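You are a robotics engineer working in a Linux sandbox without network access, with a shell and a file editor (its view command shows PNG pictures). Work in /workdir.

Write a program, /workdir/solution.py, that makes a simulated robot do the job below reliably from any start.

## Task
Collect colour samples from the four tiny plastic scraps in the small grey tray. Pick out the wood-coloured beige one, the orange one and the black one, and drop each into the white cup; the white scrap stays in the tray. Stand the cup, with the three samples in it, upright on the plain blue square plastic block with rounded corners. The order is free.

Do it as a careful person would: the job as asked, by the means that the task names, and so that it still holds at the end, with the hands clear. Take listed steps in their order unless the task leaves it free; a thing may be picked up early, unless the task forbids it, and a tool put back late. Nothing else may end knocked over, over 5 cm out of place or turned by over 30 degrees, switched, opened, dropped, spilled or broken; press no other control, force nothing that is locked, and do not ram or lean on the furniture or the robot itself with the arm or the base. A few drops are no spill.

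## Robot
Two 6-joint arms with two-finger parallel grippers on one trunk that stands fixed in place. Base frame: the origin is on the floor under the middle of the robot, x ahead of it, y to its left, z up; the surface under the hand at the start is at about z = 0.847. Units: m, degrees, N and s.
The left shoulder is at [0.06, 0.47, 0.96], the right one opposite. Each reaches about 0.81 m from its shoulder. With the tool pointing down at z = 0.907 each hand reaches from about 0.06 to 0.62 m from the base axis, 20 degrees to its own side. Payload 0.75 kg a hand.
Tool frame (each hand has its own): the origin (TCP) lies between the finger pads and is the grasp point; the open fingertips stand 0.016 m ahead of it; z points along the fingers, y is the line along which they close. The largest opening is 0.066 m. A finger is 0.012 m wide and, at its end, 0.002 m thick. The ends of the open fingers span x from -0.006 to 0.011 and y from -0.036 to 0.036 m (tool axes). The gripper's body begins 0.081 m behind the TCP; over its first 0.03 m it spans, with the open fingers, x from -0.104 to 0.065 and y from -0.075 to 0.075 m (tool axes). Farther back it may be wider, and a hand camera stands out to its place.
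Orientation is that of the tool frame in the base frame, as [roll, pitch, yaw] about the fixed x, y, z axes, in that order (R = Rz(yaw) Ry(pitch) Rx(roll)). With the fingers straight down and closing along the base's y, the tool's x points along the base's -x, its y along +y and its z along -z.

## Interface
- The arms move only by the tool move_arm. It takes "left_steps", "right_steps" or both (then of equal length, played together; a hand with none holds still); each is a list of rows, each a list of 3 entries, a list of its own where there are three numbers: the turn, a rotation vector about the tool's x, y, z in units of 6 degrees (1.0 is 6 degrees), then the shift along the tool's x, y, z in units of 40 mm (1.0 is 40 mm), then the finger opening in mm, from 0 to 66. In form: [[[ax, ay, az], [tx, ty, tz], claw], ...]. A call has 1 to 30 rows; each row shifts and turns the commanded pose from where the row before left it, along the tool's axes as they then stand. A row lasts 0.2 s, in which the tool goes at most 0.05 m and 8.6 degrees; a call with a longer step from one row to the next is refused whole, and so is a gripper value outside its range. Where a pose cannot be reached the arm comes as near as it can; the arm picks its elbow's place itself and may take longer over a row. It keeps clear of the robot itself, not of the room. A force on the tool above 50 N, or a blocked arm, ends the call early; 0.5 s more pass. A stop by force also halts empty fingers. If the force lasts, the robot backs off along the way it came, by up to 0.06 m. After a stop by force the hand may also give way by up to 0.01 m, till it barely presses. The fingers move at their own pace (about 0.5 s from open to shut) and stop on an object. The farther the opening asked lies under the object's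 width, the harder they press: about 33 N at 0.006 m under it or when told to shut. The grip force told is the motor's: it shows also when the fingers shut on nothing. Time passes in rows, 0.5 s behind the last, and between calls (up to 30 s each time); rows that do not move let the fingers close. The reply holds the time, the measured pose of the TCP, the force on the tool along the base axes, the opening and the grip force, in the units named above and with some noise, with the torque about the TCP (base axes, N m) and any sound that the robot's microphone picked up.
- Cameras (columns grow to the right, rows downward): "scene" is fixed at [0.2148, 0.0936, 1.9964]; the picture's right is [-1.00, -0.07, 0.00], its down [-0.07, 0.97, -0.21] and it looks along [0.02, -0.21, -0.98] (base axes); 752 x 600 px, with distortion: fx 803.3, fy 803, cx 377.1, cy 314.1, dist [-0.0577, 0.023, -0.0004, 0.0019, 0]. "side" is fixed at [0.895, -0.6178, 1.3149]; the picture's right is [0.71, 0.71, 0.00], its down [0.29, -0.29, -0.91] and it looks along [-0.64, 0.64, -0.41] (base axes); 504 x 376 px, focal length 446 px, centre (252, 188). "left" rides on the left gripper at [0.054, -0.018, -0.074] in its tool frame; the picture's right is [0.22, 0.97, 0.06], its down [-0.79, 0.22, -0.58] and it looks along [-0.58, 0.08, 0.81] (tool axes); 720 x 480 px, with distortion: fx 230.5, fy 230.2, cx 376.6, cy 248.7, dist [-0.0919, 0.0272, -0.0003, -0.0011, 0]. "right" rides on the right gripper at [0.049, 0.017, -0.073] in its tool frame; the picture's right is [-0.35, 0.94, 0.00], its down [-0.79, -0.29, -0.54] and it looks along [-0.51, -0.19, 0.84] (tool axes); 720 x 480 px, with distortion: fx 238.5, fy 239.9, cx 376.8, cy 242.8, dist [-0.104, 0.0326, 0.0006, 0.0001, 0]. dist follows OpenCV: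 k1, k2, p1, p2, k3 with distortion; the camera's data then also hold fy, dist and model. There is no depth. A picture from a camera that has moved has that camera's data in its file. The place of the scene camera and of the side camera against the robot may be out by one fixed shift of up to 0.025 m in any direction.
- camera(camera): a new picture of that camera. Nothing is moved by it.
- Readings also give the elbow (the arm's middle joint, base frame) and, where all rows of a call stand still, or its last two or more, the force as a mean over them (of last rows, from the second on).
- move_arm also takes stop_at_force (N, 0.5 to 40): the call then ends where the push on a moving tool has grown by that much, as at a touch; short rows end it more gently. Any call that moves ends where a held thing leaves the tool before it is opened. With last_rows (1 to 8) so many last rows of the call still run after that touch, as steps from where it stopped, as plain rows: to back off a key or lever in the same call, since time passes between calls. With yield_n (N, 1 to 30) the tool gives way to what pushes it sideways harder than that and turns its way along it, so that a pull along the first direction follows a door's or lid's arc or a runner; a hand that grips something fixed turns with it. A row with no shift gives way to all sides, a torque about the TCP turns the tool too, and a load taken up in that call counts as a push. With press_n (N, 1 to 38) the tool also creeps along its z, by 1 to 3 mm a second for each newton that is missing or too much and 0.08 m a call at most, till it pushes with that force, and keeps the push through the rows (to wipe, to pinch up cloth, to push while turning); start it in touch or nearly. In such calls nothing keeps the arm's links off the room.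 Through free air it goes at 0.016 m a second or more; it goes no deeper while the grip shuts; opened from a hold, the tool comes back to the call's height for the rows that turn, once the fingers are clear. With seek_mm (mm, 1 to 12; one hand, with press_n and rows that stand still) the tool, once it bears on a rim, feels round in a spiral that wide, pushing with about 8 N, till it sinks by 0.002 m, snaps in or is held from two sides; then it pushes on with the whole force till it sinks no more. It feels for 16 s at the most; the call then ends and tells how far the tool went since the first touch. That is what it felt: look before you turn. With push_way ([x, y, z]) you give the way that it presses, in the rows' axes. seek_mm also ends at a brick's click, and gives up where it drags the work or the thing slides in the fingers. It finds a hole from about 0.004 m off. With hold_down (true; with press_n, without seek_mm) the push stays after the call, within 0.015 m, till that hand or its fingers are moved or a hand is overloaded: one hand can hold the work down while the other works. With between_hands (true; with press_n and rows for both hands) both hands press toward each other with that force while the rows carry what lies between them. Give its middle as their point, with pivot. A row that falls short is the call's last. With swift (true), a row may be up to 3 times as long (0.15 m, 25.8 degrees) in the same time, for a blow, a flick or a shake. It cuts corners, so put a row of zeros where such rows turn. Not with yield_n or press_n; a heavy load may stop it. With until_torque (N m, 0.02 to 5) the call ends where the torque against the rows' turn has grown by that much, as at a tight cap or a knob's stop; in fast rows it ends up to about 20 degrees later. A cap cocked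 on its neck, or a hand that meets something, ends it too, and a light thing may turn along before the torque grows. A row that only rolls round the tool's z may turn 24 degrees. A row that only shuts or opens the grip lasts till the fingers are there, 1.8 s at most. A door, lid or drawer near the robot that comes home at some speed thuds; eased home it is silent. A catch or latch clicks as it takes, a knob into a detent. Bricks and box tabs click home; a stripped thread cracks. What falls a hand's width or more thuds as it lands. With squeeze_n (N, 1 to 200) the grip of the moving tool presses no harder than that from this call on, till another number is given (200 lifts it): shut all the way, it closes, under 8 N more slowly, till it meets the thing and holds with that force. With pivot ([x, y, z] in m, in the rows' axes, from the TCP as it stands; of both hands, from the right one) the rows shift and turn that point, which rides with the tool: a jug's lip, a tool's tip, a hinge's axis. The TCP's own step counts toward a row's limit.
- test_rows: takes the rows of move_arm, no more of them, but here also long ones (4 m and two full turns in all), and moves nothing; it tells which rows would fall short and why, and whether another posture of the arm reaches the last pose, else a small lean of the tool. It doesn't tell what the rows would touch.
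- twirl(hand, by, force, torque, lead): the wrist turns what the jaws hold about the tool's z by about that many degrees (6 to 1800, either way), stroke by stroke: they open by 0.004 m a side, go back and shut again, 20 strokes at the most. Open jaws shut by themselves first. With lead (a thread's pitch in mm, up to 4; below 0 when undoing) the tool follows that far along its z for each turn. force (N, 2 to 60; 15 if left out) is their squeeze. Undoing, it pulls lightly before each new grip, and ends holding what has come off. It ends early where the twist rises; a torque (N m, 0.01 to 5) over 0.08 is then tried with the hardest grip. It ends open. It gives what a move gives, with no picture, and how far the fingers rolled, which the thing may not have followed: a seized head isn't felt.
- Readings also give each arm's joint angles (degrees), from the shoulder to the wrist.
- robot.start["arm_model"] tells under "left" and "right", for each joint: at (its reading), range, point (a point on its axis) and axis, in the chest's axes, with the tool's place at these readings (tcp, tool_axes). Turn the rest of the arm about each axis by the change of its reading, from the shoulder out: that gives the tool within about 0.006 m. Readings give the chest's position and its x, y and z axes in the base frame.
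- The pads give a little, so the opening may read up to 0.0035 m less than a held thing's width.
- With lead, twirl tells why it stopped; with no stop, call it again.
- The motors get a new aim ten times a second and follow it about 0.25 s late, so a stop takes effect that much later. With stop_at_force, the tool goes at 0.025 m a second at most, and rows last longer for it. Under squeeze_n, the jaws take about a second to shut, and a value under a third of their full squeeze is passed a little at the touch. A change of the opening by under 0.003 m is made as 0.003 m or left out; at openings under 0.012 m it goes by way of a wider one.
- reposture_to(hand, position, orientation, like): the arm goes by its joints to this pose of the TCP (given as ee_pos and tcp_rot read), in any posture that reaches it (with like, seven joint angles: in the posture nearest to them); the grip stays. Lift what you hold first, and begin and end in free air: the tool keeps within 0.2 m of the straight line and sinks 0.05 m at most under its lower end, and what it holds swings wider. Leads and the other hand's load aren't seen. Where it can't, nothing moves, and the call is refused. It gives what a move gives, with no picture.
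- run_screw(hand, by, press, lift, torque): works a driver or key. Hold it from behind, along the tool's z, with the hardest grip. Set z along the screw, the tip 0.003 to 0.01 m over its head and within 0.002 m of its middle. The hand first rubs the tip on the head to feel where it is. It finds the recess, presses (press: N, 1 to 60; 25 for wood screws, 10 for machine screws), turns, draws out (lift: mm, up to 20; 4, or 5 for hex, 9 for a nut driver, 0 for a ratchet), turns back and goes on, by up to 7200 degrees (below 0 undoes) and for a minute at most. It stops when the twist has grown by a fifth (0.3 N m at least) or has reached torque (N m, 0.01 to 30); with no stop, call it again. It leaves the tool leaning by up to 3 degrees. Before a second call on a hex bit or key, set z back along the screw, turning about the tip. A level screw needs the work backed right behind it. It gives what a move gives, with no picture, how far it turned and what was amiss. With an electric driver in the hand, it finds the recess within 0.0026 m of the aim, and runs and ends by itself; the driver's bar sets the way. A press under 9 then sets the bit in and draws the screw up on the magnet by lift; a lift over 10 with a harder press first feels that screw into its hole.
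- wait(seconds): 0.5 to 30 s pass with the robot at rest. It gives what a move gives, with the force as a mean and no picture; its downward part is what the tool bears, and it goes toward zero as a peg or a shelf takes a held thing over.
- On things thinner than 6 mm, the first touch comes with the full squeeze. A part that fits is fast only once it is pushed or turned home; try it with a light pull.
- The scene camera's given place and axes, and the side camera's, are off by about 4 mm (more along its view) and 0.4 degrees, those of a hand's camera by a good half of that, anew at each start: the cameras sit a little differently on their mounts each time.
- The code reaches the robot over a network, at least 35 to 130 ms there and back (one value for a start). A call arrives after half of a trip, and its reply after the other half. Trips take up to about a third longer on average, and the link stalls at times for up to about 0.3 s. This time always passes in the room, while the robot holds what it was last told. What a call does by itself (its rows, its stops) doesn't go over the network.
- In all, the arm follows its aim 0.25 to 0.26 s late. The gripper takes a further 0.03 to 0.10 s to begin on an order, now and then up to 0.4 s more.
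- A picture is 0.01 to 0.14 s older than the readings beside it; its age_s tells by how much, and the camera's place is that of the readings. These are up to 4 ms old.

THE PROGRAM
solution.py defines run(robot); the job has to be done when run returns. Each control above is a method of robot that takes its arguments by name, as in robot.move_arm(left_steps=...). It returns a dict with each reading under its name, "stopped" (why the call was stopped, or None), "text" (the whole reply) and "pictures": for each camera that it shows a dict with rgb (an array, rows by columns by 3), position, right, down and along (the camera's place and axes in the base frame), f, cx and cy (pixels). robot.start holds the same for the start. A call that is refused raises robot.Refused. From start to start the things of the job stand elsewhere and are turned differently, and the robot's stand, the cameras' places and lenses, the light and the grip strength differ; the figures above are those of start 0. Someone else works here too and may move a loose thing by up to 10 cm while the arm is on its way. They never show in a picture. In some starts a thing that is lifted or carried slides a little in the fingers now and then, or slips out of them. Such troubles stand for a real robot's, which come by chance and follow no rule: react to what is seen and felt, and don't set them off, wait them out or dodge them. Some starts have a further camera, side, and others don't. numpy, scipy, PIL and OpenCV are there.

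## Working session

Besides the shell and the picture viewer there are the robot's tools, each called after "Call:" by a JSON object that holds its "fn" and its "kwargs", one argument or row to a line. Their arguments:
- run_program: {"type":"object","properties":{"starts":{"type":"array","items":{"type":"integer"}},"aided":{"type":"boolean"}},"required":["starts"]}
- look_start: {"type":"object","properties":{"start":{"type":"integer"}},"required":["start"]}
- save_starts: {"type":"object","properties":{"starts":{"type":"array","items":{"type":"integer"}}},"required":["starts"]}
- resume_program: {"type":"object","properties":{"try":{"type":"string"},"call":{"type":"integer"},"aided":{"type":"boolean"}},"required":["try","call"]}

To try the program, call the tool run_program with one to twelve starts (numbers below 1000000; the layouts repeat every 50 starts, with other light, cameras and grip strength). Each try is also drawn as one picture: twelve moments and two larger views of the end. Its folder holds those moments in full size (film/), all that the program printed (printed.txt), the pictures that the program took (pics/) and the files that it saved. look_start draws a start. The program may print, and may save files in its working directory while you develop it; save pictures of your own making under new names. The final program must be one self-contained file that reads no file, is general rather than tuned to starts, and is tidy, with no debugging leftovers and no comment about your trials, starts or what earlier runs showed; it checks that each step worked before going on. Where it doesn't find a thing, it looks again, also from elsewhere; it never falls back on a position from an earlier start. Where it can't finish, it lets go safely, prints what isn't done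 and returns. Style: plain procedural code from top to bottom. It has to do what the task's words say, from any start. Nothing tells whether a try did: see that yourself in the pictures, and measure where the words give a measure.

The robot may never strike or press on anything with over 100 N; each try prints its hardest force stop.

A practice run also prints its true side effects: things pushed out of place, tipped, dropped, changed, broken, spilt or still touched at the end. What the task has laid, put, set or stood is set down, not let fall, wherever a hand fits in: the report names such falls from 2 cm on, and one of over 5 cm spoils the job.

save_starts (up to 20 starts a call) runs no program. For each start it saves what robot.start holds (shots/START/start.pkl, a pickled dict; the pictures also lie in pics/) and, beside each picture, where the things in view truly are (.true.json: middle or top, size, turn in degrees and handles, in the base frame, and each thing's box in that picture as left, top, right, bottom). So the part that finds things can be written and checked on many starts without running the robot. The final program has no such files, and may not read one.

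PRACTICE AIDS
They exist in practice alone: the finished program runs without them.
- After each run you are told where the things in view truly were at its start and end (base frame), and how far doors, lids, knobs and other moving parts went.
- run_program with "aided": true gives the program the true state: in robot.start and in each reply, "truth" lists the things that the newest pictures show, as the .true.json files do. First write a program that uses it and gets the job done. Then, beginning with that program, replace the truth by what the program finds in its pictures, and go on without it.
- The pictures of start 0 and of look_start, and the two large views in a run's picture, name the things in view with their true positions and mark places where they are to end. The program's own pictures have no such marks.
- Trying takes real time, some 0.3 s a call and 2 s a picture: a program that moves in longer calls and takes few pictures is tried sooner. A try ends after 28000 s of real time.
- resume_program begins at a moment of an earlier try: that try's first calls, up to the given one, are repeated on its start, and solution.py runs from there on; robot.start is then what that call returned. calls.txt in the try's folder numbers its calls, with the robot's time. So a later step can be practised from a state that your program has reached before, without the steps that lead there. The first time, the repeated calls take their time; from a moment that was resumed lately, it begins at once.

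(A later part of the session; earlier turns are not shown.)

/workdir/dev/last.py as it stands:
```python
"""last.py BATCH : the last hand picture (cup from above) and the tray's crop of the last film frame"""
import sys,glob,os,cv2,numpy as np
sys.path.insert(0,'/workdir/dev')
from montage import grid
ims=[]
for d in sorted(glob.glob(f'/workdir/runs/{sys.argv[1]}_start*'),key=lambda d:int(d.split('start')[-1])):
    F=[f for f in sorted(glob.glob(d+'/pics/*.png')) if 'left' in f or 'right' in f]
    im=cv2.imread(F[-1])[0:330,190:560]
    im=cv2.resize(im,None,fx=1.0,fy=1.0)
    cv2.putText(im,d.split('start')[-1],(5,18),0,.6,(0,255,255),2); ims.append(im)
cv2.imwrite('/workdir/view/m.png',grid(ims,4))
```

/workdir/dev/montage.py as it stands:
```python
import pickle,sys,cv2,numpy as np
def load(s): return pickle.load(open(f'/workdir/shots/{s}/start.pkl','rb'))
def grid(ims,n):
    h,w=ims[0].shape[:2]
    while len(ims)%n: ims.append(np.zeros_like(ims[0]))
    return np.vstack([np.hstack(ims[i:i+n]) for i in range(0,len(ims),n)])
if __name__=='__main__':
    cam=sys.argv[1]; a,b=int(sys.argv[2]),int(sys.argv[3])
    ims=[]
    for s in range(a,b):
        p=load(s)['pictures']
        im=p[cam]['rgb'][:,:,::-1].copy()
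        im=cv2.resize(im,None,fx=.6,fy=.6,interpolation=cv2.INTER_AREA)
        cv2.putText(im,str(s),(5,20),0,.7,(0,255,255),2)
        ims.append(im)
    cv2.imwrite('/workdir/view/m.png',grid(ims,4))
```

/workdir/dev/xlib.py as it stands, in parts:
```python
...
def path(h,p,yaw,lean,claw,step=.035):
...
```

Call:
{"fn": "run_program", "kwargs": {
  "starts": [202,204,209,213,215,217,220,224,227,232,235,238]
}}

```text
start 202: the program ran to its end; ended at 192 s after 121 calls; force stops 0; side effects: none; picture: runs/033_start202/film.png
truly, at the start (base frame, m): purge scrap middle [0.436, 0.105, 0.857], turned 49.0 degrees; desiccant cup middle [0.432, -0.134, 0.887], turned -60.0 degrees; purge scrap middle [0.416, 0.159, 0.857], turned -169.0 degrees; purge scrap middle [0.434, 0.136, 0.857], turned -22.0 degrees; weighing riser top [0.394, -0.299, 0.876], turned -22.0 degrees; scrap tray middle [0.436, 0.122, 0.871], turned -103.0 degrees; purge scrap middle [0.436, 0.074, 0.857], turned -103.0 degrees; weighing riser middle [0.394, -0.299, 0.862], turned -18.0 degrees; printed bracket middle [0.548, -0.162, 0.866], turned -31.0 degrees; printed gear middle [0.565, -0.029, 0.855], turned 114.0 degrees; sponge middle [0.546, -0.303, 0.863]
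truly, at the end (base frame, m): purge scrap middle [0.393, -0.32, 0.888], turned -154.0 degrees; desiccant cup middle [0.395, -0.3, 0.916], turned -77.0 degrees; purge scrap middle [0.388, -0.292, 0.886], turned 76.0 degrees; purge scrap middle [0.38, -0.311, 0.888], turned -57.0 degrees; weighing riser top [0.394, -0.299, 0.876], turned -22.0 degrees; weighing riser middle [0.394, -0.299, 0.862], turned -18.0 degrees; scrap tray middle [0.435, 0.122, 0.871], turned -103.0 degrees; purge scrap middle [0.436, 0.075, 0.857], turned -103.0 degrees
truly, parts that move: printer nine screen turns from -12 (shut) to 25 (open) degrees: -0 at the start, -0 to -0 on the way, -0 at the end; printer nine bed key slides from 0 (shut) to 2 (open) mm: -0 at the start, -0 to -0 on the way, -0 at the end; printer nine lamp key slides from 0 (shut) to 2 (open) mm: -0 at the start, -0 to -0 on the way, -0 at the end
Done.

start 204: the program ran to its end; ended at 168 s after 124 calls; force stops 0; side effects: none; picture: runs/033_start204/film.png
truly, at the start (base frame, m): purge scrap middle [0.34, 0.117, 0.864], turned -14.0 degrees; desiccant cup middle [0.362, -0.226, 0.892], turned 88.0 degrees; purge scrap middle [0.352, 0.084, 0.864], turned 23.0 degrees; purge scrap middle [0.375, 0.069, 0.864], turned 169.0 degrees; weighing riser top [0.489, -0.394, 0.885], turned 5.0 degrees; scrap tray middle [0.358, 0.068, 0.878], turned -104.0 degrees; purge scrap middle [0.357, 0.024, 0.864], turned -104.0 degrees; weighing riser middle [0.489, -0.394, 0.87], turned 9.0 degrees; printed bracket middle [0.553, 0.053, 0.874], turned -63.0 degrees; sanding block middle [0.613, -0.304, 0.869], turned -27.0 degrees; printed gear middle [0.597, 0.156, 0.862], turned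 -5.0 degrees; sponge middle [0.615, -0.05, 0.87]; nail brush middle [0.666, -0.19, 0.871], turned -128.0 degrees; printed gear middle [0.577, 0.266, 0.862], turned -105.0 degrees
truly, at the end (base frame, m): purge scrap middle [0.471, -0.386, 0.896], turned -61.0 degrees; desiccant cup middle [0.486, -0.392, 0.925], turned 56.0 degrees; purge scrap middle [0.486, -0.399, 0.896], turned 89.0 degrees; weighing riser top [0.487, -0.393, 0.885], turned 5.0 degrees; scrap tray middle [0.358, 0.07, 0.878], turned -104.0 degrees; purge scrap middle [0.357, 0.025, 0.864], turned -104.0 degrees
truly, parts that move: dryer heat dial turns from -50 (shut) to 50 (open) degrees: -50 at the start, -50 to -50 on the way, -50 at the end; dryer start key slides from 0 (shut) to 2 (open) mm: -0 at the start, -0 to -0 on the way, -0 at the end
Done.

start 209: the program ran to its end; ended at 151 s after 110 calls; force stops 0; side effects: none; picture: runs/033_start209/film.png
truly, at the start (base frame, m): purge scrap middle [0.374, -0.12, 0.863], turned -5.0 degrees; desiccant cup middle [0.418, 0.063, 0.888], turned -85.0 degrees; purge scrap middle [0.371, -0.167, 0.863], turned 125.0 degrees; purge scrap middle [0.339, -0.171, 0.863], turned -158.0 degrees; weighing riser top [0.382, 0.269, 0.883], turned -108.0 degrees; scrap tray middle [0.365, -0.166, 0.877], turned -97.0 degrees; purge scrap middle [0.369, -0.21, 0.863], turned -97.0 degrees; weighing riser middle [0.382, 0.269, 0.868], turned -104.0 degrees; printed bracket middle [0.53, 0.018, 0.872], turned 5.0 degrees; printed gear middle [0.529, 0.133, 0.861], turned -121.0 degrees; sponge middle [0.619, -0.15, 0.869]; printed gear middle [0.607, 0.074, 0.861], turned -97.0 degrees; nail brush middle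 [0.635, -0.305, 0.87], turned -86.0 degrees
truly, at the end (base frame, m): purge scrap middle [0.383, 0.271, 0.895], turned 22.0 degrees; desiccant cup middle [0.385, 0.267, 0.919], turned -62.0 degrees; purge scrap middle [0.369, 0.263, 0.895], turned 78.0 degrees; purge scrap middle [0.377, 0.282, 0.895], turned 15.0 degrees; weighing riser top [0.382, 0.269, 0.883], turned -108.0 degrees; scrap tray middle [0.364, -0.167, 0.877], turned -97.0 degrees; purge scrap middle [0.368, -0.211, 0.863], turned -97.0 degrees; weighing riser middle [0.382, 0.269, 0.868], turned -104.0 degrees
truly, parts that move: printer nine screen turns from -12 (shut) to 25 (open) degrees: -0 at the start, -0 to -0 on the way, -0 at the end; printer nine bed slides from -220 (shut) to 24 (open) mm: -120 at the start, -120 to -120 on the way, -120 at the end
Done.

start 213: the program ran to its end; ended at 178 s after 124 calls; force stops 0; side effects: none; picture: runs/033_start213/film.png
truly, at the start (base frame, m): purge scrap middle [0.504, 0.227, 0.869], turned -49.0 degrees; desiccant cup middle [0.538, 0.004, 0.894], turned 8.0 degrees; purge scrap middle [0.518, 0.154, 0.869], turned -117.0 degrees; purge scrap middle [0.53, 0.193, 0.869], turned -123.0 degrees; weighing riser top [0.452, -0.103, 0.888], turned 77.0 degrees; weighing riser middle [0.452, -0.103, 0.874], turned 81.0 degrees; scrap tray middle [0.539, 0.181, 0.881], turned -85.0 degrees; purge scrap middle [0.553, 0.139, 0.869], turned -85.0 degrees; sponge middle [0.62, -0.042, 0.875]
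truly, at the end (base frame, m): purge scrap middle [0.454, -0.105, 0.899], turned -76.0 degrees; desiccant cup middle [0.449, -0.107, 0.923], turned 10.0 degrees; purge scrap middle [0.432, -0.106, 0.899], turned 174.0 degrees; purge scrap middle [0.445, -0.092, 0.897], turned -129.0 degrees; weighing riser top [0.452, -0.103, 0.888], turned 77.0 degrees; weighing riser middle [0.452, -0.103, 0.874], turned 81.0 degrees
truly, parts that move: printer nine bed slides from -220 (shut) to 24 (open) mm: -120 at the start, -120 to -120 on the way, -120 at the end; dryer heat dial turns from -50 (shut) to 50 (open) degrees: -50 at the start, -50 to -50 on the way, -50 at the end
Done.

start 215: the program ran to its end; ended at 157 s after 115 calls; force stops 0; side effects: none; picture: runs/033_start215/film.png
truly, at the start (base frame, m): purge scrap middle [0.364, 0.218, 0.859], turned -118.0 degrees; desiccant cup middle [0.346, -0.137, 0.885], turned 3.0 degrees; purge scrap middle [0.37, 0.179, 0.859], turned -36.0 degrees; purge scrap middle [0.347, 0.152, 0.859], turned 102.0 degrees; weighing riser top [0.347, -0.277, 0.877], turned -95.0 degrees; purge scrap middle [0.355, 0.111, 0.859], turned -103.0 degrees; scrap tray middle [0.355, 0.159, 0.871], turned -103.0 degrees; weighing riser middle [0.347, -0.277, 0.863], turned -91.0 degrees; printed gear middle [0.578, 0.167, 0.856], turned -32.0 degrees; printed bracket middle [0.62, 0.032, 0.867], turned 6.0 degrees; sponge middle [0.588, -0.122, 0.865]
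truly, at the end (base frame, m): purge scrap middle [0.349, -0.294, 0.888], turned -111.0 degrees; desiccant cup middle [0.344, -0.276, 0.915], turned -17.0 degrees; purge scrap middle [0.33, -0.274, 0.888], turned -142.0 degrees; purge scrap middle [0.347, -0.263, 0.889], turned 39.0 degrees; weighing riser top [0.347, -0.277, 0.877], turned -95.0 degrees; weighing riser middle [0.347, -0.277, 0.863], turned -91.0 degrees; scrap tray middle [0.355, 0.161, 0.871], turned -102.0 degrees; purge scrap middle [0.355, 0.114, 0.859], turned -102.0 degrees
Done.

start 217: the program ran to its end; ended at 152 s after 114 calls; force stops 0; side effects: none; picture: runs/033_start217/film.png
truly, at the start (base frame, m): purge scrap middle [0.405, 0.119, 0.862], turned 58.0 degrees; desiccant cup middle [0.475, -0.036, 0.89], turned -90.0 degrees; purge scrap middle [0.349, 0.121, 0.862], turned -5.0 degrees; purge scrap middle [0.367, 0.185, 0.862], turned -154.0 degrees; weighing riser top [0.294, -0.269, 0.88], turned 53.0 degrees; scrap tray middle [0.379, 0.126, 0.874], turned -95.0 degrees; purge scrap middle [0.385, 0.082, 0.862], turned -95.0 degrees; weighing riser middle [0.294, -0.269, 0.866], turned 57.0 degrees; printed bracket middle [0.522, 0.133, 0.873], turned -8.0 degrees; printed gear middle [0.531, 0.198, 0.86], turned -20.0 degrees; sponge middle [0.569, -0.09, 0.869]; sanding block middle [0.548, -0.31, 0.867], turned -70.0 degrees; printed gear middle [0.586, 0.301, 0.86], turned -133.0 degrees
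truly, at the end (base frame, m): desiccant cup middle [0.292, -0.269, 0.918], turned -101.0 degrees; purge scrap middle [0.285, -0.254, 0.892], turned 163.0 degrees; weighing riser top [0.294, -0.269, 0.88], turned 53.0 degrees; weighing riser middle [0.294, -0.269, 0.866], turned 57.0 degrees; scrap tray middle [0.376, 0.13, 0.874], turned -94.0 degrees; purge scrap middle [0.383, 0.084, 0.862], turned -95.0 degrees
truly, parts that move: printer nine screen turns from -12 (shut) to 25 (open) degrees: -0 at the start, -0 to -0 on the way, -0 at the end
Done.

start 220: the program ran to its end; ended at 192 s after 130 calls; force stops 0; side effects: none; picture: runs/033_start220/film.png
truly, at the start (base frame, m): purge scrap middle [0.415, 0.152, 0.866], turned 7.0 degrees; desiccant cup middle [0.478, -0.109, 0.893], turned 2.0 degrees; purge scrap middle [0.38, 0.192, 0.866], turned -153.0 degrees; purge scrap middle [0.38, 0.123, 0.866], turned -88.0 degrees; weighing riser top [0.363, -0.178, 0.888], turned 72.0 degrees; weighing riser middle [0.363, -0.178, 0.873], turned 76.0 degrees; scrap tray middle [0.391, 0.15, 0.878], turned -74.0 degrees; purge scrap middle [0.413, 0.11, 0.866], turned -74.0 degrees; printed bracket middle [0.579, 0.109, 0.877], turned -64.0 degrees; printed gear middle [0.543, 0.236, 0.865], turned -47.0 degrees
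truly, at the end (base frame, m): purge scrap middle [0.38, -0.171, 0.898], turned -37.0 degrees; desiccant cup middle [0.363, -0.178, 0.925], turned 9.0 degrees; purge scrap middle [0.357, -0.184, 0.9], turned -92.0 degrees; purge scrap middle [0.377, -0.19, 0.898], turned 84.0 degrees; weighing riser top [0.363, -0.178, 0.888], turned 72.0 degrees; weighing riser middle [0.363, -0.178, 0.873], turned 76.0 degrees; scrap tray middle [0.389, 0.171, 0.878], turned -74.0 degrees; purge scrap middle [0.408, 0.126, 0.866], turned -73.0 degrees
Done.

start 224: the program ran to its end; ended at 159 s after 116 calls; force stops 0; side effects: none; picture: runs/033_start224/film.png
truly, at the start (base frame, m): purge scrap middle [0.379, 0.12, 0.867], turned 89.0 degrees; desiccant cup middle [0.501, 0.05, 0.895], turned -18.0 degrees; purge scrap middle [0.412, 0.162, 0.867], turned 121.0 degrees; purge scrap middle [0.42, 0.109, 0.867], turned 1.0 degrees; weighing riser top [0.435, -0.179, 0.888], turned -22.0 degrees; scrap tray middle [0.4, 0.115, 0.88], turned -100.0 degrees; purge scrap middle [0.402, 0.065, 0.867], turned -100.0 degrees; weighing riser middle [0.435, -0.179, 0.872], turned -18.0 degrees; printed bracket middle [0.543, 0.164, 0.876], turned -55.0 degrees; nail brush middle [0.594, -0.11, 0.873], turned -131.0 degrees; printed gear middle [0.611, 0.264, 0.864], turned 111.0 degrees; sponge middle [0.616, 0.062, 0.872]; printed clip middle [0.514, -0.342, 0.864], turned 57.0 degrees
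truly, at the end (base frame, m): purge scrap middle [0.442, -0.168, 0.9], turned 71.0 degrees; desiccant cup middle [0.436, -0.184, 0.927], turned -42.0 degrees; purge scrap middle [0.424, -0.197, 0.9], turned 119.0 degrees; purge scrap middle [0.423, -0.17, 0.9], turned -47.0 degrees; weighing riser top [0.436, -0.177, 0.888], turned -22.0 degrees; scrap tray middle [0.399, 0.121, 0.88], turned -100.0 degrees; purge scrap middle [0.401, 0.071, 0.867], turned -100.0 degrees; weighing riser middle [0.436, -0.177, 0.872], turned -18.0 degrees
truly, parts that move: dryer heat dial turns from -50 (shut) to 50 (open) degrees: -50 at the start, -50 to -50 on the way, -50 at the end
Done.

start 227: the program ran to its end; ended at 153 s after 124 calls; force stops 0; side effects: none; picture: runs/033_start227/film.png
truly, at the start (base frame, m): purge scrap middle [0.397, 0.267, 0.865], turned -149.0 degrees; desiccant cup middle [0.415, 0.127, 0.896], turned -116.0 degrees; purge scrap middle [0.335, 0.307, 0.865], turned -74.0 degrees; purge scrap middle [0.342, 0.218, 0.865], turned -100.0 degrees; weighing riser top [0.323, -0.004, 0.885], turned 110.0 degrees; scrap tray middle [0.366, 0.257, 0.878], turned -80.0 degrees; purge scrap middle [0.384, 0.211, 0.865], turned -80.0 degrees; printed clip middle [0.541, -0.44, 0.863], turned 98.0 degrees; printed gear middle [0.576, 0.292, 0.863], turned -74.0 degrees; sanding block middle [0.548, -0.342, 0.87], turned -1.0 degrees; job card middle [0.54, -0.606, 0.866], turned -87.0 degrees; pad of job cards middle [0.544, -0.603, 0.86], turned -89.0 degrees; printed gear middle [0.551, 0.205, 0.863], turned 87.0 degrees; printer nine screen middle [0.67, 0.283, 1.312], turned to -0.0 degrees (shut -12.0,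 open 25.0)
truly, at the end (base frame, m): purge scrap middle [0.309, -0.022, 0.896], turned -44.0 degrees; desiccant cup middle [0.321, -0.007, 0.926], turned -136.0 degrees; purge scrap middle [0.325, -0.024, 0.897], turned 160.0 degrees; purge scrap middle [0.313, -0.008, 0.897], turned 5.0 degrees; weighing riser top [0.323, -0.004, 0.885], turned 110.0 degrees; scrap tray middle [0.362, 0.257, 0.878], turned -79.0 degrees; purge scrap middle [0.381, 0.211, 0.865], turned -79.0 degrees; weighing riser middle [0.323, -0.004, 0.87], turned 114.0 degrees
truly, parts that move: printer nine screen turns from -12 (shut) to 25 (open) degrees: -0 at the start, -0 to -0 on the way, -0 at the end
Done.

start 232: the program ran to its end; ended at 154 s after 116 calls; force stops 0; side effects: none; picture: runs/033_start232/film.png
truly, at the start (base frame, m): purge scrap middle [0.373, 0.213, 0.864], turned 18.0 degrees; desiccant cup middle [0.45, 0.005, 0.892], turned 108.0 degrees; purge scrap middle [0.388, 0.251, 0.864], turned 65.0 degrees; purge scrap middle [0.362, 0.287, 0.864], turned 93.0 degrees; weighing riser top [0.438, -0.186, 0.882], turned -58.0 degrees; scrap tray middle [0.39, 0.241, 0.876], turned -89.0 degrees; purge scrap middle [0.401, 0.195, 0.864], turned -89.0 degrees; weighing riser middle [0.438, -0.186, 0.868], turned -54.0 degrees; printed gear middle [0.556, 0.212, 0.862], turned -106.0 degrees; printed bracket middle [0.649, -0.03, 0.873], turned -23.0 degrees; sponge middle [0.628, -0.182, 0.87]; printed gear middle [0.66, 0.108, 0.862], turned -49.0 degrees
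truly, at the end (base frame, m): purge scrap middle [0.457, -0.188, 0.892], turned -177.0 degrees; desiccant cup middle [0.439, -0.184, 0.92], turned 101.0 degrees; purge scrap middle [0.453, -0.174, 0.892], turned -21.0 degrees; purge scrap middle [0.443, -0.196, 0.893], turned 10.0 degrees; weighing riser top [0.438, -0.186, 0.882], turned -58.0 degrees; scrap tray middle [0.385, 0.248, 0.876], turned -89.0 degrees; purge scrap middle [0.396, 0.202, 0.864], turned -89.0 degrees; weighing riser middle [0.438, -0.186, 0.868], turned -54.0 degrees
Done.

start 235: the program ran to its end; ended at 151 s after 112 calls; force stops 0; side effects: none; picture: runs/033_start235/film.png
truly, at the start (base frame, m): purge scrap middle [0.393, -0.138, 0.865], turned 115.0 degrees; desiccant cup middle [0.427, 0.056, 0.89], turned 73.0 degrees; purge scrap middle [0.427, -0.142, 0.865], turned 179.0 degrees; purge scrap middle [0.404, -0.191, 0.865], turned -3.0 degrees; weighing riser top [0.377, 0.302, 0.882], turned -92.0 degrees; scrap tray middle [0.421, -0.181, 0.877], turned -80.0 degrees; purge scrap middle [0.438, -0.222, 0.865], turned -80.0 degrees; weighing riser middle [0.377, 0.302, 0.868], turned -88.0 degrees; printed gear middle [0.542, 0.219, 0.863], turned -75.0 degrees; sponge middle [0.604, -0.099, 0.87]
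truly, at the end (base frame, m): purge scrap middle [0.385, 0.305, 0.893], turned -71.0 degrees; desiccant cup middle [0.377, 0.299, 0.919], turned 91.0 degrees; purge scrap middle [0.373, 0.287, 0.895], turned -2.0 degrees; purge scrap middle [0.39, 0.288, 0.893], turned 142.0 degrees; weighing riser top [0.377, 0.302, 0.882], turned -92.0 degrees; weighing riser middle [0.377, 0.302, 0.868], turned -88.0 degrees; scrap tray middle [0.416, -0.178, 0.877], turned -78.0 degrees; purge scrap middle [0.435, -0.22, 0.865], turned -78.0 degrees
truly, parts that move: printer nine screen turns from -12 (shut) to 25 (open) degrees: -0 at the start, -0 to -0 on the way, -0 at the end
Done.

start 238: the program ran to its end; ended at 158 s after 118 calls; force stops 0; side effects: none; picture: runs/033_start238/film.png
truly, at the start (base frame, m): purge scrap middle [0.392, 0.186, 0.853], turned 21.0 degrees; desiccant cup middle [0.495, 0.054, 0.879], turned -8.0 degrees; purge scrap middle [0.425, 0.223, 0.853], turned 31.0 degrees; purge scrap middle [0.4, 0.241, 0.853], turned -48.0 degrees; weighing riser top [0.454, -0.232, 0.874], turned -132.0 degrees; scrap tray middle [0.423, 0.206, 0.866], turned -88.0 degrees; purge scrap middle [0.435, 0.164, 0.853], turned -88.0 degrees; weighing riser middle [0.454, -0.232, 0.859], turned -128.0 degrees; printed bracket middle [0.533, -0.111, 0.864], turned -26.0 degrees; printed gear middle [0.593, 0.027, 0.852], turned -104.0 degrees; sponge middle [0.597, -0.245, 0.86]
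truly, at the end (base frame, m): purge scrap middle [0.453, -0.244, 0.885], turned 159.0 degrees; desiccant cup middle [0.458, -0.235, 0.91], turned -20.0 degrees; purge scrap middle [0.467, -0.222, 0.885], turned 168.0 degrees; purge scrap middle [0.47, -0.24, 0.884], turned -46.0 degrees; weighing riser top [0.454, -0.232, 0.874], turned -132.0 degrees; scrap tray middle [0.426, 0.217, 0.866], turned -89.0 degrees; purge scrap middle [0.436, 0.173, 0.853], turned -89.0 degrees; weighing riser middle [0.454, -0.232, 0.859], turned -128.0 degrees
truly, parts that move: printer nine bed slides from -220 (shut) to 24 (open) mm: -120 at the start, -120 to -120 on the way, -120 at the end
Done.
```

```bash
cd /workdir && python3 dev/last.py 033; grep -l Setback runs/033_*/printed.txt
```

```text
(no output)
```

View /workdir/view/m.png

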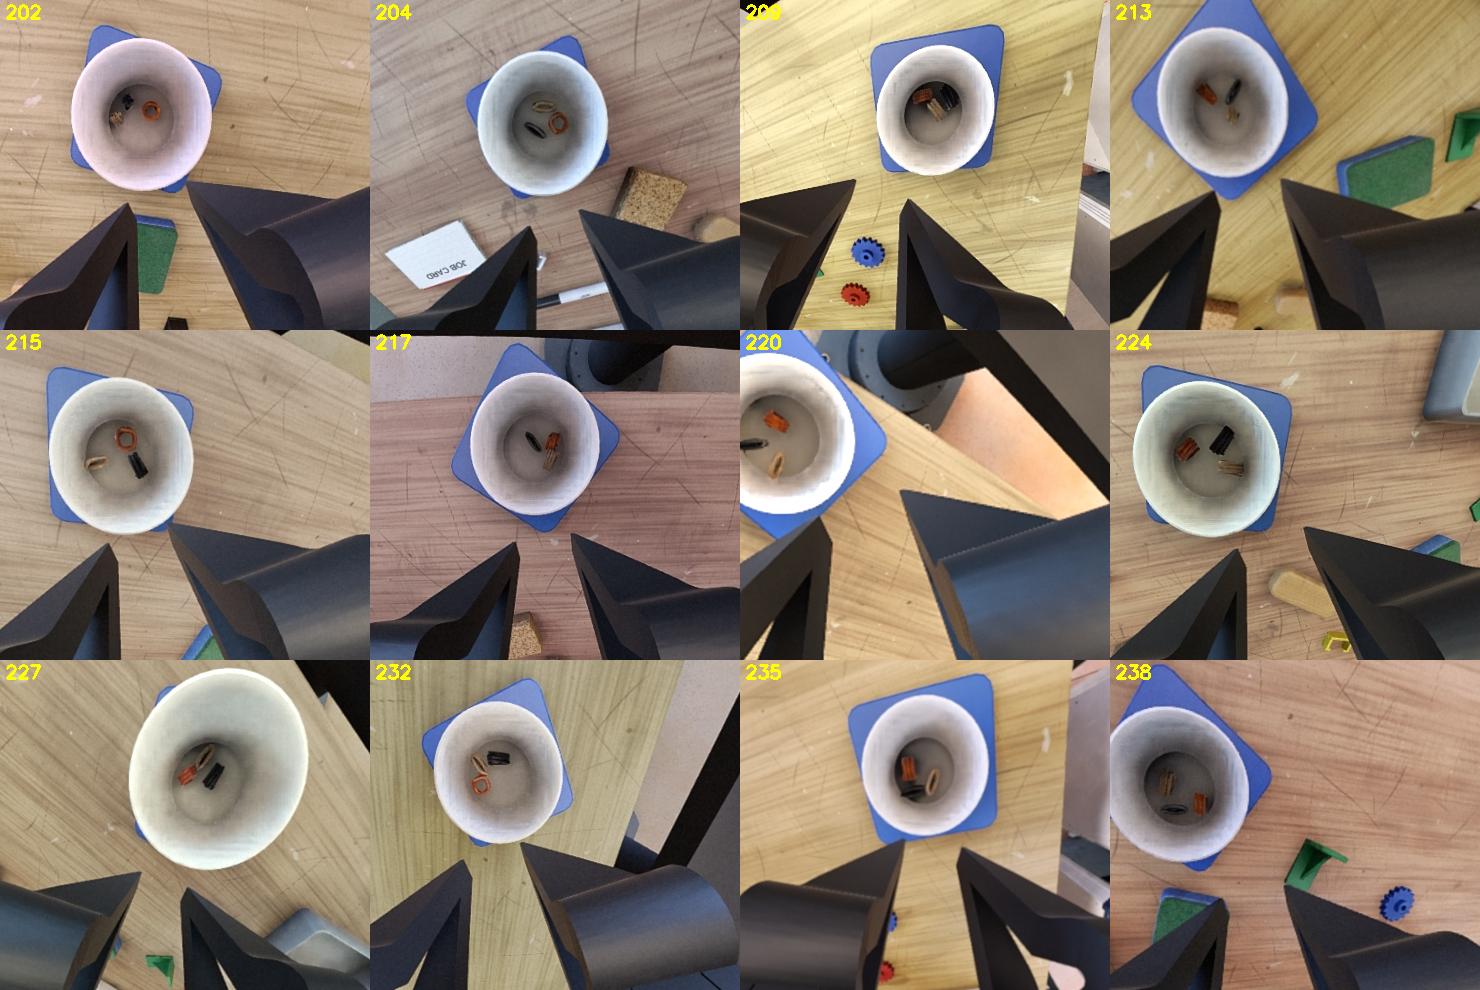

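```bash
cd /workdir && python3 - <<'E'
import sys,glob,cv2
sys.path.insert(0,'dev')
from montage import grid
ims=[]
for s in (204,215,220,235):
    F=[f for f in sorted(glob.glob(f'runs/033_start{s}/pics/*.png')) if ('left' in f or 'right' in f) and '/000' not in f]
    im=cv2.imread(F[1])[0:330,150:600]; cv2.putText(im,str(s)+' before',(5,18),0,.6,(0,255,255),2); ims.append(im)
for s in (213,220):
    F=sorted(glob.glob(f'runs/033_start{s}/film/*')); print(F[-3:])
    F=[f for f in sorted(glob.glob(f'runs/033_start{s}/pics/*scene.png'))]
    im=cv2.resize(cv2.imread(F[-1]),(450,330)); cv2.putText(im,str(s)+' end',(5,18),0,.6,(0,255,255),2); ims.append(im)
cv2.imwrite('view/m.png',grid(ims,3))
E
```

```text
['runs/033_start213/film/09_148s.png', 'runs/033_start213/film/10_178s.png', 'runs/033_start213/film/11_178s.png']
['runs/033_start220/film/09_156s.png', 'runs/033_start220/film/10_174s.png', 'runs/033_start220/film/11_192s.png']
```

View /workdir/view/m.png

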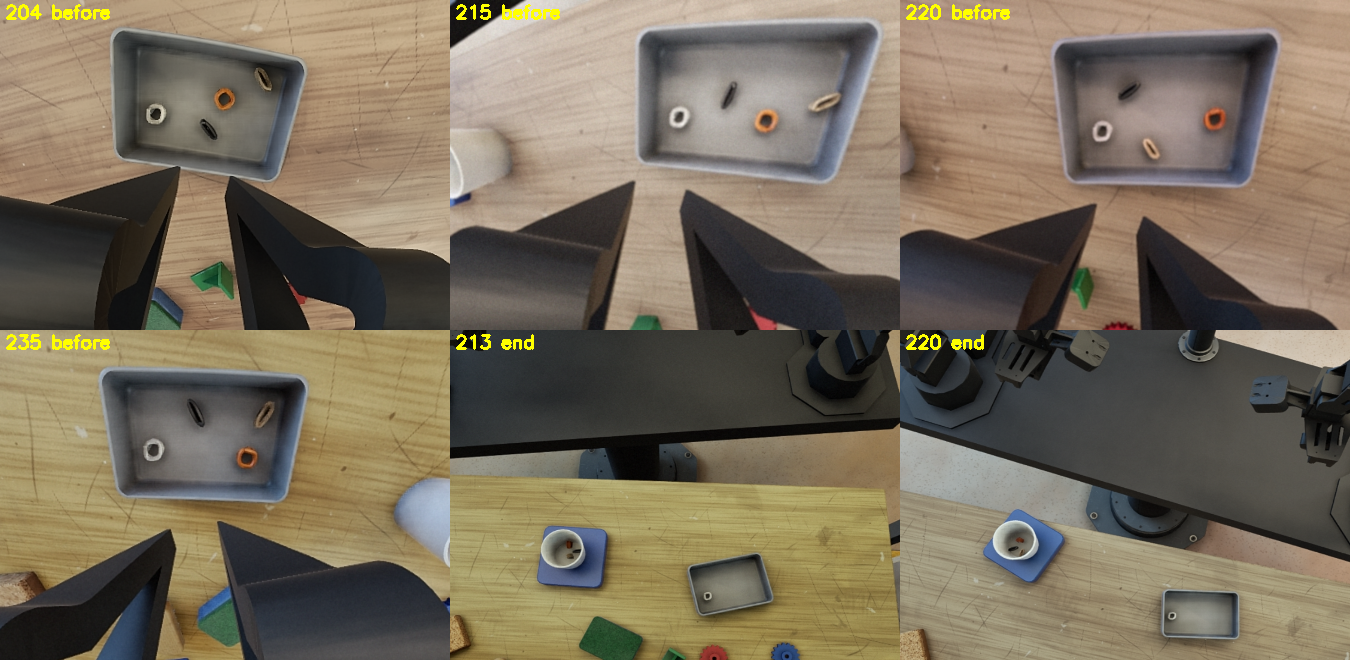

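View /workdir/runs/033_start213/film.png

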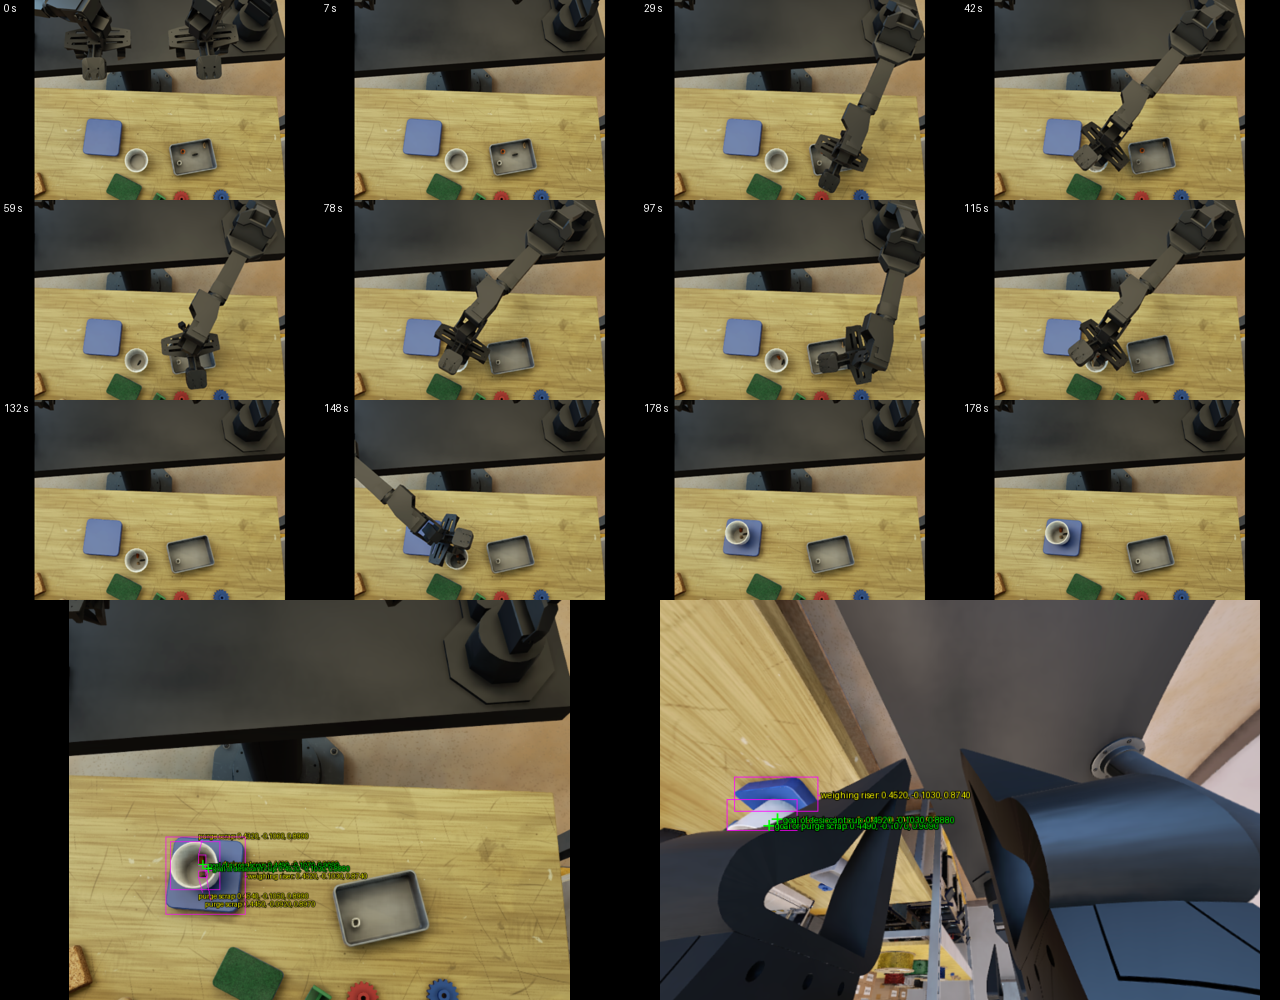

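Call:
{"fn": "run_program", "kwargs": {
  "starts": [40,41,42,43,44,45,46,47,48,49]
}}

```text
start 40: the program ran to its end; ended at 168 s after 116 calls; force stops 0; side effects: none; picture: runs/034_start40/film.png
truly, at the start (base frame, m): purge scrap middle [0.374, 0.085, 0.854], turned -69.0 degrees; desiccant cup middle [0.459, -0.119, 0.881], turned -60.0 degrees; purge scrap middle [0.423, 0.091, 0.854], turned -74.0 degrees; purge scrap middle [0.408, 0.135, 0.854], turned -135.0 degrees; weighing riser top [0.342, -0.194, 0.875], turned 86.0 degrees; weighing riser middle [0.342, -0.194, 0.86], turned 90.0 degrees; scrap tray middle [0.403, 0.091, 0.866], turned -93.0 degrees; purge scrap middle [0.412, 0.044, 0.854], turned -93.0 degrees; printed bracket middle [0.551, 0.016, 0.865], turned -15.0 degrees; printed gear middle [0.586, 0.149, 0.852], turned -100.0 degrees; printed gear middle [0.564, 0.272, 0.852], turned -105.0 degrees; sponge middle [0.638, -0.081, 0.86]; nail brush middle [0.632, -0.232, 0.861], turned -80.0 degrees
truly, at the end (base frame, m): purge scrap middle [0.334, -0.203, 0.887], turned -111.0 degrees; desiccant cup middle [0.343, -0.192, 0.912], turned -52.0 degrees; purge scrap middle [0.361, -0.193, 0.887], turned 122.0 degrees; purge scrap middle [0.328, -0.186, 0.887], turned 119.0 degrees; weighing riser top [0.342, -0.194, 0.875], turned 86.0 degrees; weighing riser middle [0.342, -0.194, 0.86], turned 90.0 degrees; scrap tray middle [0.398, 0.092, 0.866], turned -91.0 degrees; purge scrap middle [0.409, 0.046, 0.854], turned -91.0 degrees
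truly, parts that move: printer nine heat key slides from 0 (shut) to 2 (open) mm: -0 at the start, -0 to -0 on the way, -0 at the end; printer nine start key slides from 0 (shut) to 2 (open) mm: -0 at the start, -0 to -0 on the way, -0 at the end
Done.

start 41: the program ran to its end; ended at 179 s after 133 calls; force stops 0; side effects: none; picture: runs/034_start41/film.png
truly, at the start (base frame, m): purge scrap middle [0.433, -0.157, 0.859], turned -160.0 degrees; desiccant cup middle [0.286, 0.058, 0.886], turned -163.0 degrees; purge scrap middle [0.417, -0.181, 0.859], turned 24.0 degrees; purge scrap middle [0.447, -0.183, 0.859], turned -155.0 degrees; weighing riser top [0.349, 0.282, 0.879], turned 104.0 degrees; weighing riser middle [0.349, 0.282, 0.864], turned 108.0 degrees; scrap tray middle [0.446, -0.181, 0.872], turned -103.0 degrees; purge scrap middle [0.445, -0.225, 0.859], turned -103.0 degrees; printed gear middle [0.491, 0.284, 0.857], turned -65.0 degrees; printed bracket middle [0.6, 0.062, 0.869], turned 45.0 degrees; sponge middle [0.573, -0.063, 0.865]; printed gear middle [0.609, 0.233, 0.857], turned -75.0 degrees
truly, at the end (base frame, m): purge scrap middle [0.345, 0.265, 0.889], turned -26.0 degrees; desiccant cup middle [0.351, 0.283, 0.916], turned -138.0 degrees; purge scrap middle [0.348, 0.282, 0.889], turned -176.0 degrees; purge scrap middle [0.362, 0.268, 0.889], turned 19.0 degrees; weighing riser top [0.349, 0.282, 0.879], turned 104.0 degrees; weighing riser middle [0.349, 0.282, 0.864], turned 108.0 degrees; scrap tray middle [0.443, -0.18, 0.872], turned -103.0 degrees; purge scrap middle [0.443, -0.225, 0.859], turned -103.0 degrees
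truly, parts that move: printer nine start key slides from 0 (shut) to 2 (open) mm: -0 at the start, -0 to -0 on the way, -0 at the end; printer nine heat key slides from 0 (shut) to 2 (open) mm: -0 at the start, -0 to -0 on the way, -0 at the end; printer nine bed key slides from 0 (shut) to 2 (open) mm: -0 at the start, -0 to -0 on the way, -0 at the end; printer nine lamp key slides from 0 (shut) to 2 (open) mm: -0 at the start, -0 to -0 on the way, -0 at the end; printer nine screen turns from -12 (shut) to 25 (open) degrees: -0 at the start, -0 to -0 on the way, -0 at the end
Done.

start 42: the program ran to its end; ended at 150 s after 116 calls; force stops 0; side effects: none; picture: runs/034_start42/film.png
truly, at the start (base frame, m): purge scrap middle [0.35, 0.101, 0.855], turned 103.0 degrees; desiccant cup middle [0.341, -0.016, 0.881], turned -49.0 degrees; purge scrap middle [0.386, 0.112, 0.855], turned 58.0 degrees; purge scrap middle [0.368, 0.132, 0.855], turned 10.0 degrees; weighing riser top [0.355, -0.32, 0.874], turned -128.0 degrees; scrap tray middle [0.363, 0.11, 0.868], turned -92.0 degrees; purge scrap middle [0.37, 0.065, 0.855], turned -92.0 degrees; weighing riser middle [0.355, -0.32, 0.86], turned -124.0 degrees; sponge middle [0.523, -0.075, 0.862]; printed gear middle [0.48, 0.226, 0.853], turned -135.0 degrees; printed bracket middle [0.597, 0.116, 0.867], turned 23.0 degrees; printed gear middle [0.6, 0.204, 0.853], turned 161.0 degrees; nail brush middle [0.647, -0.189, 0.862], turned -148.0 degrees
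truly, at the end (base frame, m): purge scrap middle [0.365, -0.328, 0.884], turned -117.0 degrees; desiccant cup middle [0.357, -0.32, 0.91], turned -77.0 degrees; purge scrap middle [0.342, -0.319, 0.885], turned 11.0 degrees; weighing riser top [0.355, -0.32, 0.874], turned -128.0 degrees; weighing riser middle [0.355, -0.32, 0.86], turned -124.0 degrees; scrap tray middle [0.362, 0.118, 0.868], turned -91.0 degrees; purge scrap middle [0.37, 0.072, 0.855], turned -91.0 degrees; printed gear middle [0.48, 0.226, 0.853], turned -135.0 degrees
Done.

start 43: the program ran to its end; ended at 207 s after 143 calls; force stops 0; side effects: none; picture: runs/034_start43/film.png
truly, at the start (base frame, m): purge scrap middle [0.456, 0.059, 0.854], turned 53.0 degrees; desiccant cup middle [0.35, -0.079, 0.882], turned -59.0 degrees; purge scrap middle [0.43, 0.05, 0.854], turned -147.0 degrees; purge scrap middle [0.432, 0.109, 0.854], turned 141.0 degrees; weighing riser top [0.407, -0.265, 0.873], turned 83.0 degrees; weighing riser middle [0.407, -0.265, 0.859], turned 87.0 degrees; scrap tray middle [0.456, 0.049, 0.866], turned -96.0 degrees; purge scrap middle [0.462, 0.003, 0.854], turned -96.0 degrees; printed gear middle [0.577, -0.049, 0.852], turned -152.0 degrees; sponge middle [0.577, -0.357, 0.861]; printed gear middle [0.651, -0.164, 0.852], turned -107.0 degrees; printed bracket middle [0.682, -0.235, 0.863], turned -16.0 degrees
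truly, at the end (base frame, m): desiccant cup middle [0.407, -0.269, 0.91], turned -82.0 degrees; purge scrap middle [0.396, -0.253, 0.883], turned -104.0 degrees; purge scrap middle [0.397, -0.268, 0.883], turned 21.0 degrees; weighing riser top [0.407, -0.265, 0.873], turned 83.0 degrees; weighing riser middle [0.407, -0.265, 0.859], turned 87.0 degrees
Done.

start 44: the program ran to its end; ended at 164 s after 117 calls; force stops 0; side effects: none; picture: runs/034_start44/film.png
truly, at the start (base frame, m): purge scrap middle [0.431, 0.162, 0.864], turned 162.0 degrees; desiccant cup middle [0.526, 0.014, 0.89], turned 88.0 degrees; purge scrap middle [0.474, 0.183, 0.864], turned -73.0 degrees; purge scrap middle [0.411, 0.198, 0.864], turned -160.0 degrees; weighing riser top [0.443, -0.103, 0.885], turned 94.0 degrees; scrap tray middle [0.445, 0.177, 0.875], turned -66.0 degrees; weighing riser middle [0.443, -0.103, 0.87], turned 98.0 degrees; purge scrap middle [0.472, 0.141, 0.864], turned -66.0 degrees; printed gear middle [0.604, 0.223, 0.862], turned -104.0 degrees; sponge middle [0.627, -0.11, 0.871]; printed bracket middle [0.629, 0.002, 0.875], turned 33.0 degrees; printed gear middle [0.622, 0.096, 0.862], turned -173.0 degrees
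truly, at the end (base frame, m): purge scrap middle [0.438, -0.087, 0.897], turned -164.0 degrees; desiccant cup middle [0.441, -0.103, 0.921], turned 93.0 degrees; purge scrap middle [0.43, -0.107, 0.897], turned -62.0 degrees; purge scrap middle [0.444, -0.114, 0.897], turned 62.0 degrees; weighing riser top [0.443, -0.103, 0.885], turned 94.0 degrees; scrap tray middle [0.434, 0.199, 0.875], turned -67.0 degrees; weighing riser middle [0.443, -0.103, 0.87], turned 98.0 degrees; purge scrap middle [0.462, 0.158, 0.864], turned -67.0 degrees
truly, parts that move: printer nine bed slides from -220 (shut) to 24 (open) mm: -120 at the start, -120 to -120 on the way, -120 at the end
Done.

start 45: the program ran to its end; ended at 201 s after 142 calls; force stops 0; side effects: none; picture: runs/034_start45/film.png
truly, at the start (base frame, m): purge scrap middle [0.328, 0.275, 0.866], turned 28.0 degrees; desiccant cup middle [0.357, 0.017, 0.896], turned 27.0 degrees; purge scrap middle [0.354, 0.292, 0.866], turned 97.0 degrees; purge scrap middle [0.338, 0.336, 0.866], turned -170.0 degrees; weighing riser top [0.45, -0.169, 0.887], turned 149.0 degrees; scrap tray middle [0.347, 0.3, 0.878], turned -79.0 degrees; purge scrap middle [0.365, 0.26, 0.866], turned -79.0 degrees; printed gear middle [0.52, 0.259, 0.864], turned -67.0 degrees; printer nine screen middle [0.641, 0.244, 1.313], turned to -0.0 degrees (shut -12.0, open 25.0); sanding block middle [0.567, -0.418, 0.871], turned -34.0 degrees; printed clip middle [0.572, -0.519, 0.864], turned 97.0 degrees; nail brush middle [0.566, -0.278, 0.873], turned -128.0 degrees; printed gear middle [0.605, 0.119, 0.864], turned -34.0 degrees; job card middle [0.578, -0.651, 0.866], turned -83.0 degrees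; weighing riser middle [0.45, -0.169, 0.871], turned 153.0 degrees; pad of job cards middle [0.581, -0.648, 0.861], turned -85.0 degrees
truly, at the end (base frame, m): purge scrap middle [0.43, -0.173, 0.898], turned 23.0 degrees; desiccant cup middle [0.449, -0.166, 0.927], turned 4.0 degrees; purge scrap middle [0.461, -0.169, 0.899], turned -21.0 degrees; purge scrap middle [0.432, -0.153, 0.899], turned 46.0 degrees; weighing riser top [0.45, -0.169, 0.887], turned 149.0 degrees; scrap tray middle [0.347, 0.3, 0.878], turned -79.0 degrees; purge scrap middle [0.365, 0.26, 0.866], turned -79.0 degrees; weighing riser middle [0.45, -0.169, 0.871], turned 153.0 degrees
truly, parts that move: printer nine screen turns from -12 (shut) to 25 (open) degrees: -0 at the start, -0 to -0 on the way, -0 at the end; printer nine bed slides from -220 (shut) to 24 (open) mm: -120 at the start, -120 to -120 on the way, -120 at the end
Done.

start 46: the program ran to its end; ended at 177 s after 126 calls; force stops 0; side effects: none; picture: runs/034_start46/film.png
truly, at the start (base frame, m): purge scrap middle [0.407, 0.104, 0.854], turned -153.0 degrees; desiccant cup middle [0.495, -0.188, 0.879], turned 169.0 degrees; purge scrap middle [0.448, 0.093, 0.854], turned -109.0 degrees; purge scrap middle [0.447, 0.047, 0.854], turned -93.0 degrees; weighing riser top [0.447, -0.296, 0.876], turned -139.0 degrees; scrap tray middle [0.44, 0.067, 0.867], turned -88.0 degrees; weighing riser middle [0.447, -0.296, 0.86], turned -135.0 degrees; purge scrap middle [0.451, 0.02, 0.854], turned -88.0 degrees; sponge middle [0.594, -0.221, 0.86]; printed bracket middle [0.651, -0.107, 0.865], turned 1.0 degrees; printed gear middle [0.644, 0.093, 0.852], turned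 39.0 degrees
truly, at the end (base frame, m): purge scrap middle [0.361, 0.084, 0.851], turned 55.0 degrees; desiccant cup middle [0.444, -0.295, 0.911], turned 157.0 degrees; purge scrap middle [0.456, -0.285, 0.887], turned -8.0 degrees; weighing riser top [0.445, -0.296, 0.876], turned -139.0 degrees; weighing riser middle [0.445, -0.296, 0.86], turned -135.0 degrees; scrap tray middle [0.435, 0.07, 0.867], turned -86.0 degrees
truly, parts that move: dryer heat dial turns from -50 (shut) to 50 (open) degrees: -50 at the start, -50 to -50 on the way, -50 at the end
Setback: the cup is out of reach
Setback: the cup is out of reach
Setback: the cup is out of reach
Setback: the cup is out of reach
Setback: the cup is out of reach
Setback: the cup is out of reach
Setback: the cup is out of reach
Setback: the cup is out of reach
Setback: the cup is out of reach
Setback: the cup is out of reach
Setback: the cup is out of reach
Setback: the cup is out of reach
Setback: the cup is out of reach
Setback: the cup is out of reach
Setback: the beige scrap is not in the fingers
Not done: the beige scrap is not seen in the cup

start 47: the program ran to its end; ended at 151 s after 120 calls; force stops 0; side effects: none; picture: runs/034_start47/film.png
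truly, at the start (base frame, m): purge scrap middle [0.417, 0.245, 0.864], turned 146.0 degrees; desiccant cup middle [0.492, 0.067, 0.889], turned 172.0 degrees; purge scrap middle [0.459, 0.243, 0.864], turned 19.0 degrees; purge scrap middle [0.454, 0.175, 0.864], turned -29.0 degrees; weighing riser top [0.419, -0.076, 0.883], turned 24.0 degrees; weighing riser middle [0.419, -0.076, 0.869], turned 28.0 degrees; scrap tray middle [0.458, 0.202, 0.877], turned -76.0 degrees; purge scrap middle [0.479, 0.157, 0.864], turned -76.0 degrees; printed gear middle [0.575, 0.19, 0.862], turned 155.0 degrees; printed gear middle [0.552, 0.33, 0.862], turned -36.0 degrees; sponge middle [0.609, -0.073, 0.87]; printer nine screen middle [0.662, 0.338, 1.311], turned to -0.0 degrees (shut -12.0, open 25.0); printed bracket middle [0.625, 0.122, 0.873], turned -1.0 degrees
truly, at the end (base frame, m): purge scrap middle [0.422, -0.08, 0.895], turned -34.0 degrees; desiccant cup middle [0.422, -0.078, 0.919], turned 147.0 degrees; purge scrap middle [0.43, -0.07, 0.895], turned 144.0 degrees; purge scrap middle [0.407, -0.073, 0.895], turned -23.0 degrees; weighing riser top [0.424, -0.077, 0.883], turned 23.0 degrees; weighing riser middle [0.424, -0.077, 0.869], turned 27.0 degrees; scrap tray middle [0.455, 0.211, 0.877], turned -76.0 degrees; purge scrap middle [0.476, 0.165, 0.864], turned -76.0 degrees
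truly, parts that move: printer nine screen turns from -12 (shut) to 25 (open) degrees: -0 at the start, -0 to -0 on the way, -0 at the end; printer nine bed slides from -220 (shut) to 24 (open) mm: -120 at the start, -120 to -120 on the way, -120 at the end
Done.

start 48: the program ran to its end; ended at 140 s after 114 calls; force stops 0; side effects: none; picture: runs/034_start48/film.png
truly, at the start (base frame, m): purge scrap middle [0.347, -0.034, 0.867], turned -170.0 degrees; desiccant cup middle [0.292, -0.311, 0.895], turned 159.0 degrees; purge scrap middle [0.372, 0.027, 0.867], turned 118.0 degrees; purge scrap middle [0.394, -0.02, 0.867], turned -32.0 degrees; weighing riser top [0.311, -0.454, 0.885], turned 144.0 degrees; weighing riser middle [0.311, -0.454, 0.871], turned 148.0 degrees; filament spool middle [0.528, 0.772, 1.0], turned -36.0 degrees; purge scrap middle [0.384, -0.082, 0.867], turned -90.0 degrees; scrap tray middle [0.375, -0.033, 0.881], turned -90.0 degrees
truly, at the end (base frame, m): purge scrap middle [0.326, -0.444, 0.895], turned -124.0 degrees; desiccant cup middle [0.313, -0.454, 0.923], turned 130.0 degrees; purge scrap middle [0.3, -0.462, 0.896], turned -105.0 degrees; purge scrap middle [0.297, -0.445, 0.895], turned 179.0 degrees; weighing riser top [0.311, -0.454, 0.885], turned 144.0 degrees; weighing riser middle [0.311, -0.454, 0.871], turned 148.0 degrees; purge scrap middle [0.384, -0.082, 0.867], turned -90.0 degrees; scrap tray middle [0.375, -0.034, 0.881], turned -90.0 degrees
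Done.

start 49: the program ran to its end; ended at 162 s after 120 calls; force stops 0; side effects: none; picture: runs/034_start49/film.png
truly, at the start (base frame, m): purge scrap middle [0.361, 0.116, 0.855], turned -28.0 degrees; desiccant cup middle [0.449, 0.011, 0.885], turned 88.0 degrees; purge scrap middle [0.337, 0.031, 0.855], turned -48.0 degrees; purge scrap middle [0.371, 0.086, 0.855], turned -120.0 degrees; weighing riser top [0.379, -0.28, 0.874], turned -165.0 degrees; scrap tray middle [0.355, 0.059, 0.869], turned -98.0 degrees; purge scrap middle [0.358, 0.01, 0.855], turned -98.0 degrees; weighing riser middle [0.379, -0.28, 0.86], turned -161.0 degrees; printed gear middle [0.48, 0.254, 0.854], turned -51.0 degrees; sponge middle [0.528, -0.086, 0.862]; printed gear middle [0.552, 0.125, 0.854], turned -31.0 degrees; printed bracket middle [0.589, 0.038, 0.864], turned 3.0 degrees; nail brush middle [0.581, -0.262, 0.862], turned -75.0 degrees
truly, at the end (base frame, m): purge scrap middle [0.363, -0.286, 0.886], turned -56.0 degrees; desiccant cup middle [0.38, -0.279, 0.915], turned 66.0 degrees; purge scrap middle [0.377, -0.262, 0.885], turned -168.0 degrees; purge scrap middle [0.386, -0.274, 0.885], turned 147.0 degrees; weighing riser top [0.379, -0.279, 0.874], turned -165.0 degrees; scrap tray middle [0.355, 0.059, 0.869], turned -98.0 degrees; weighing riser middle [0.379, -0.279, 0.86], turned -161.0 degrees; purge scrap middle [0.358, 0.01, 0.855], turned -98.0 degrees
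Done.
```

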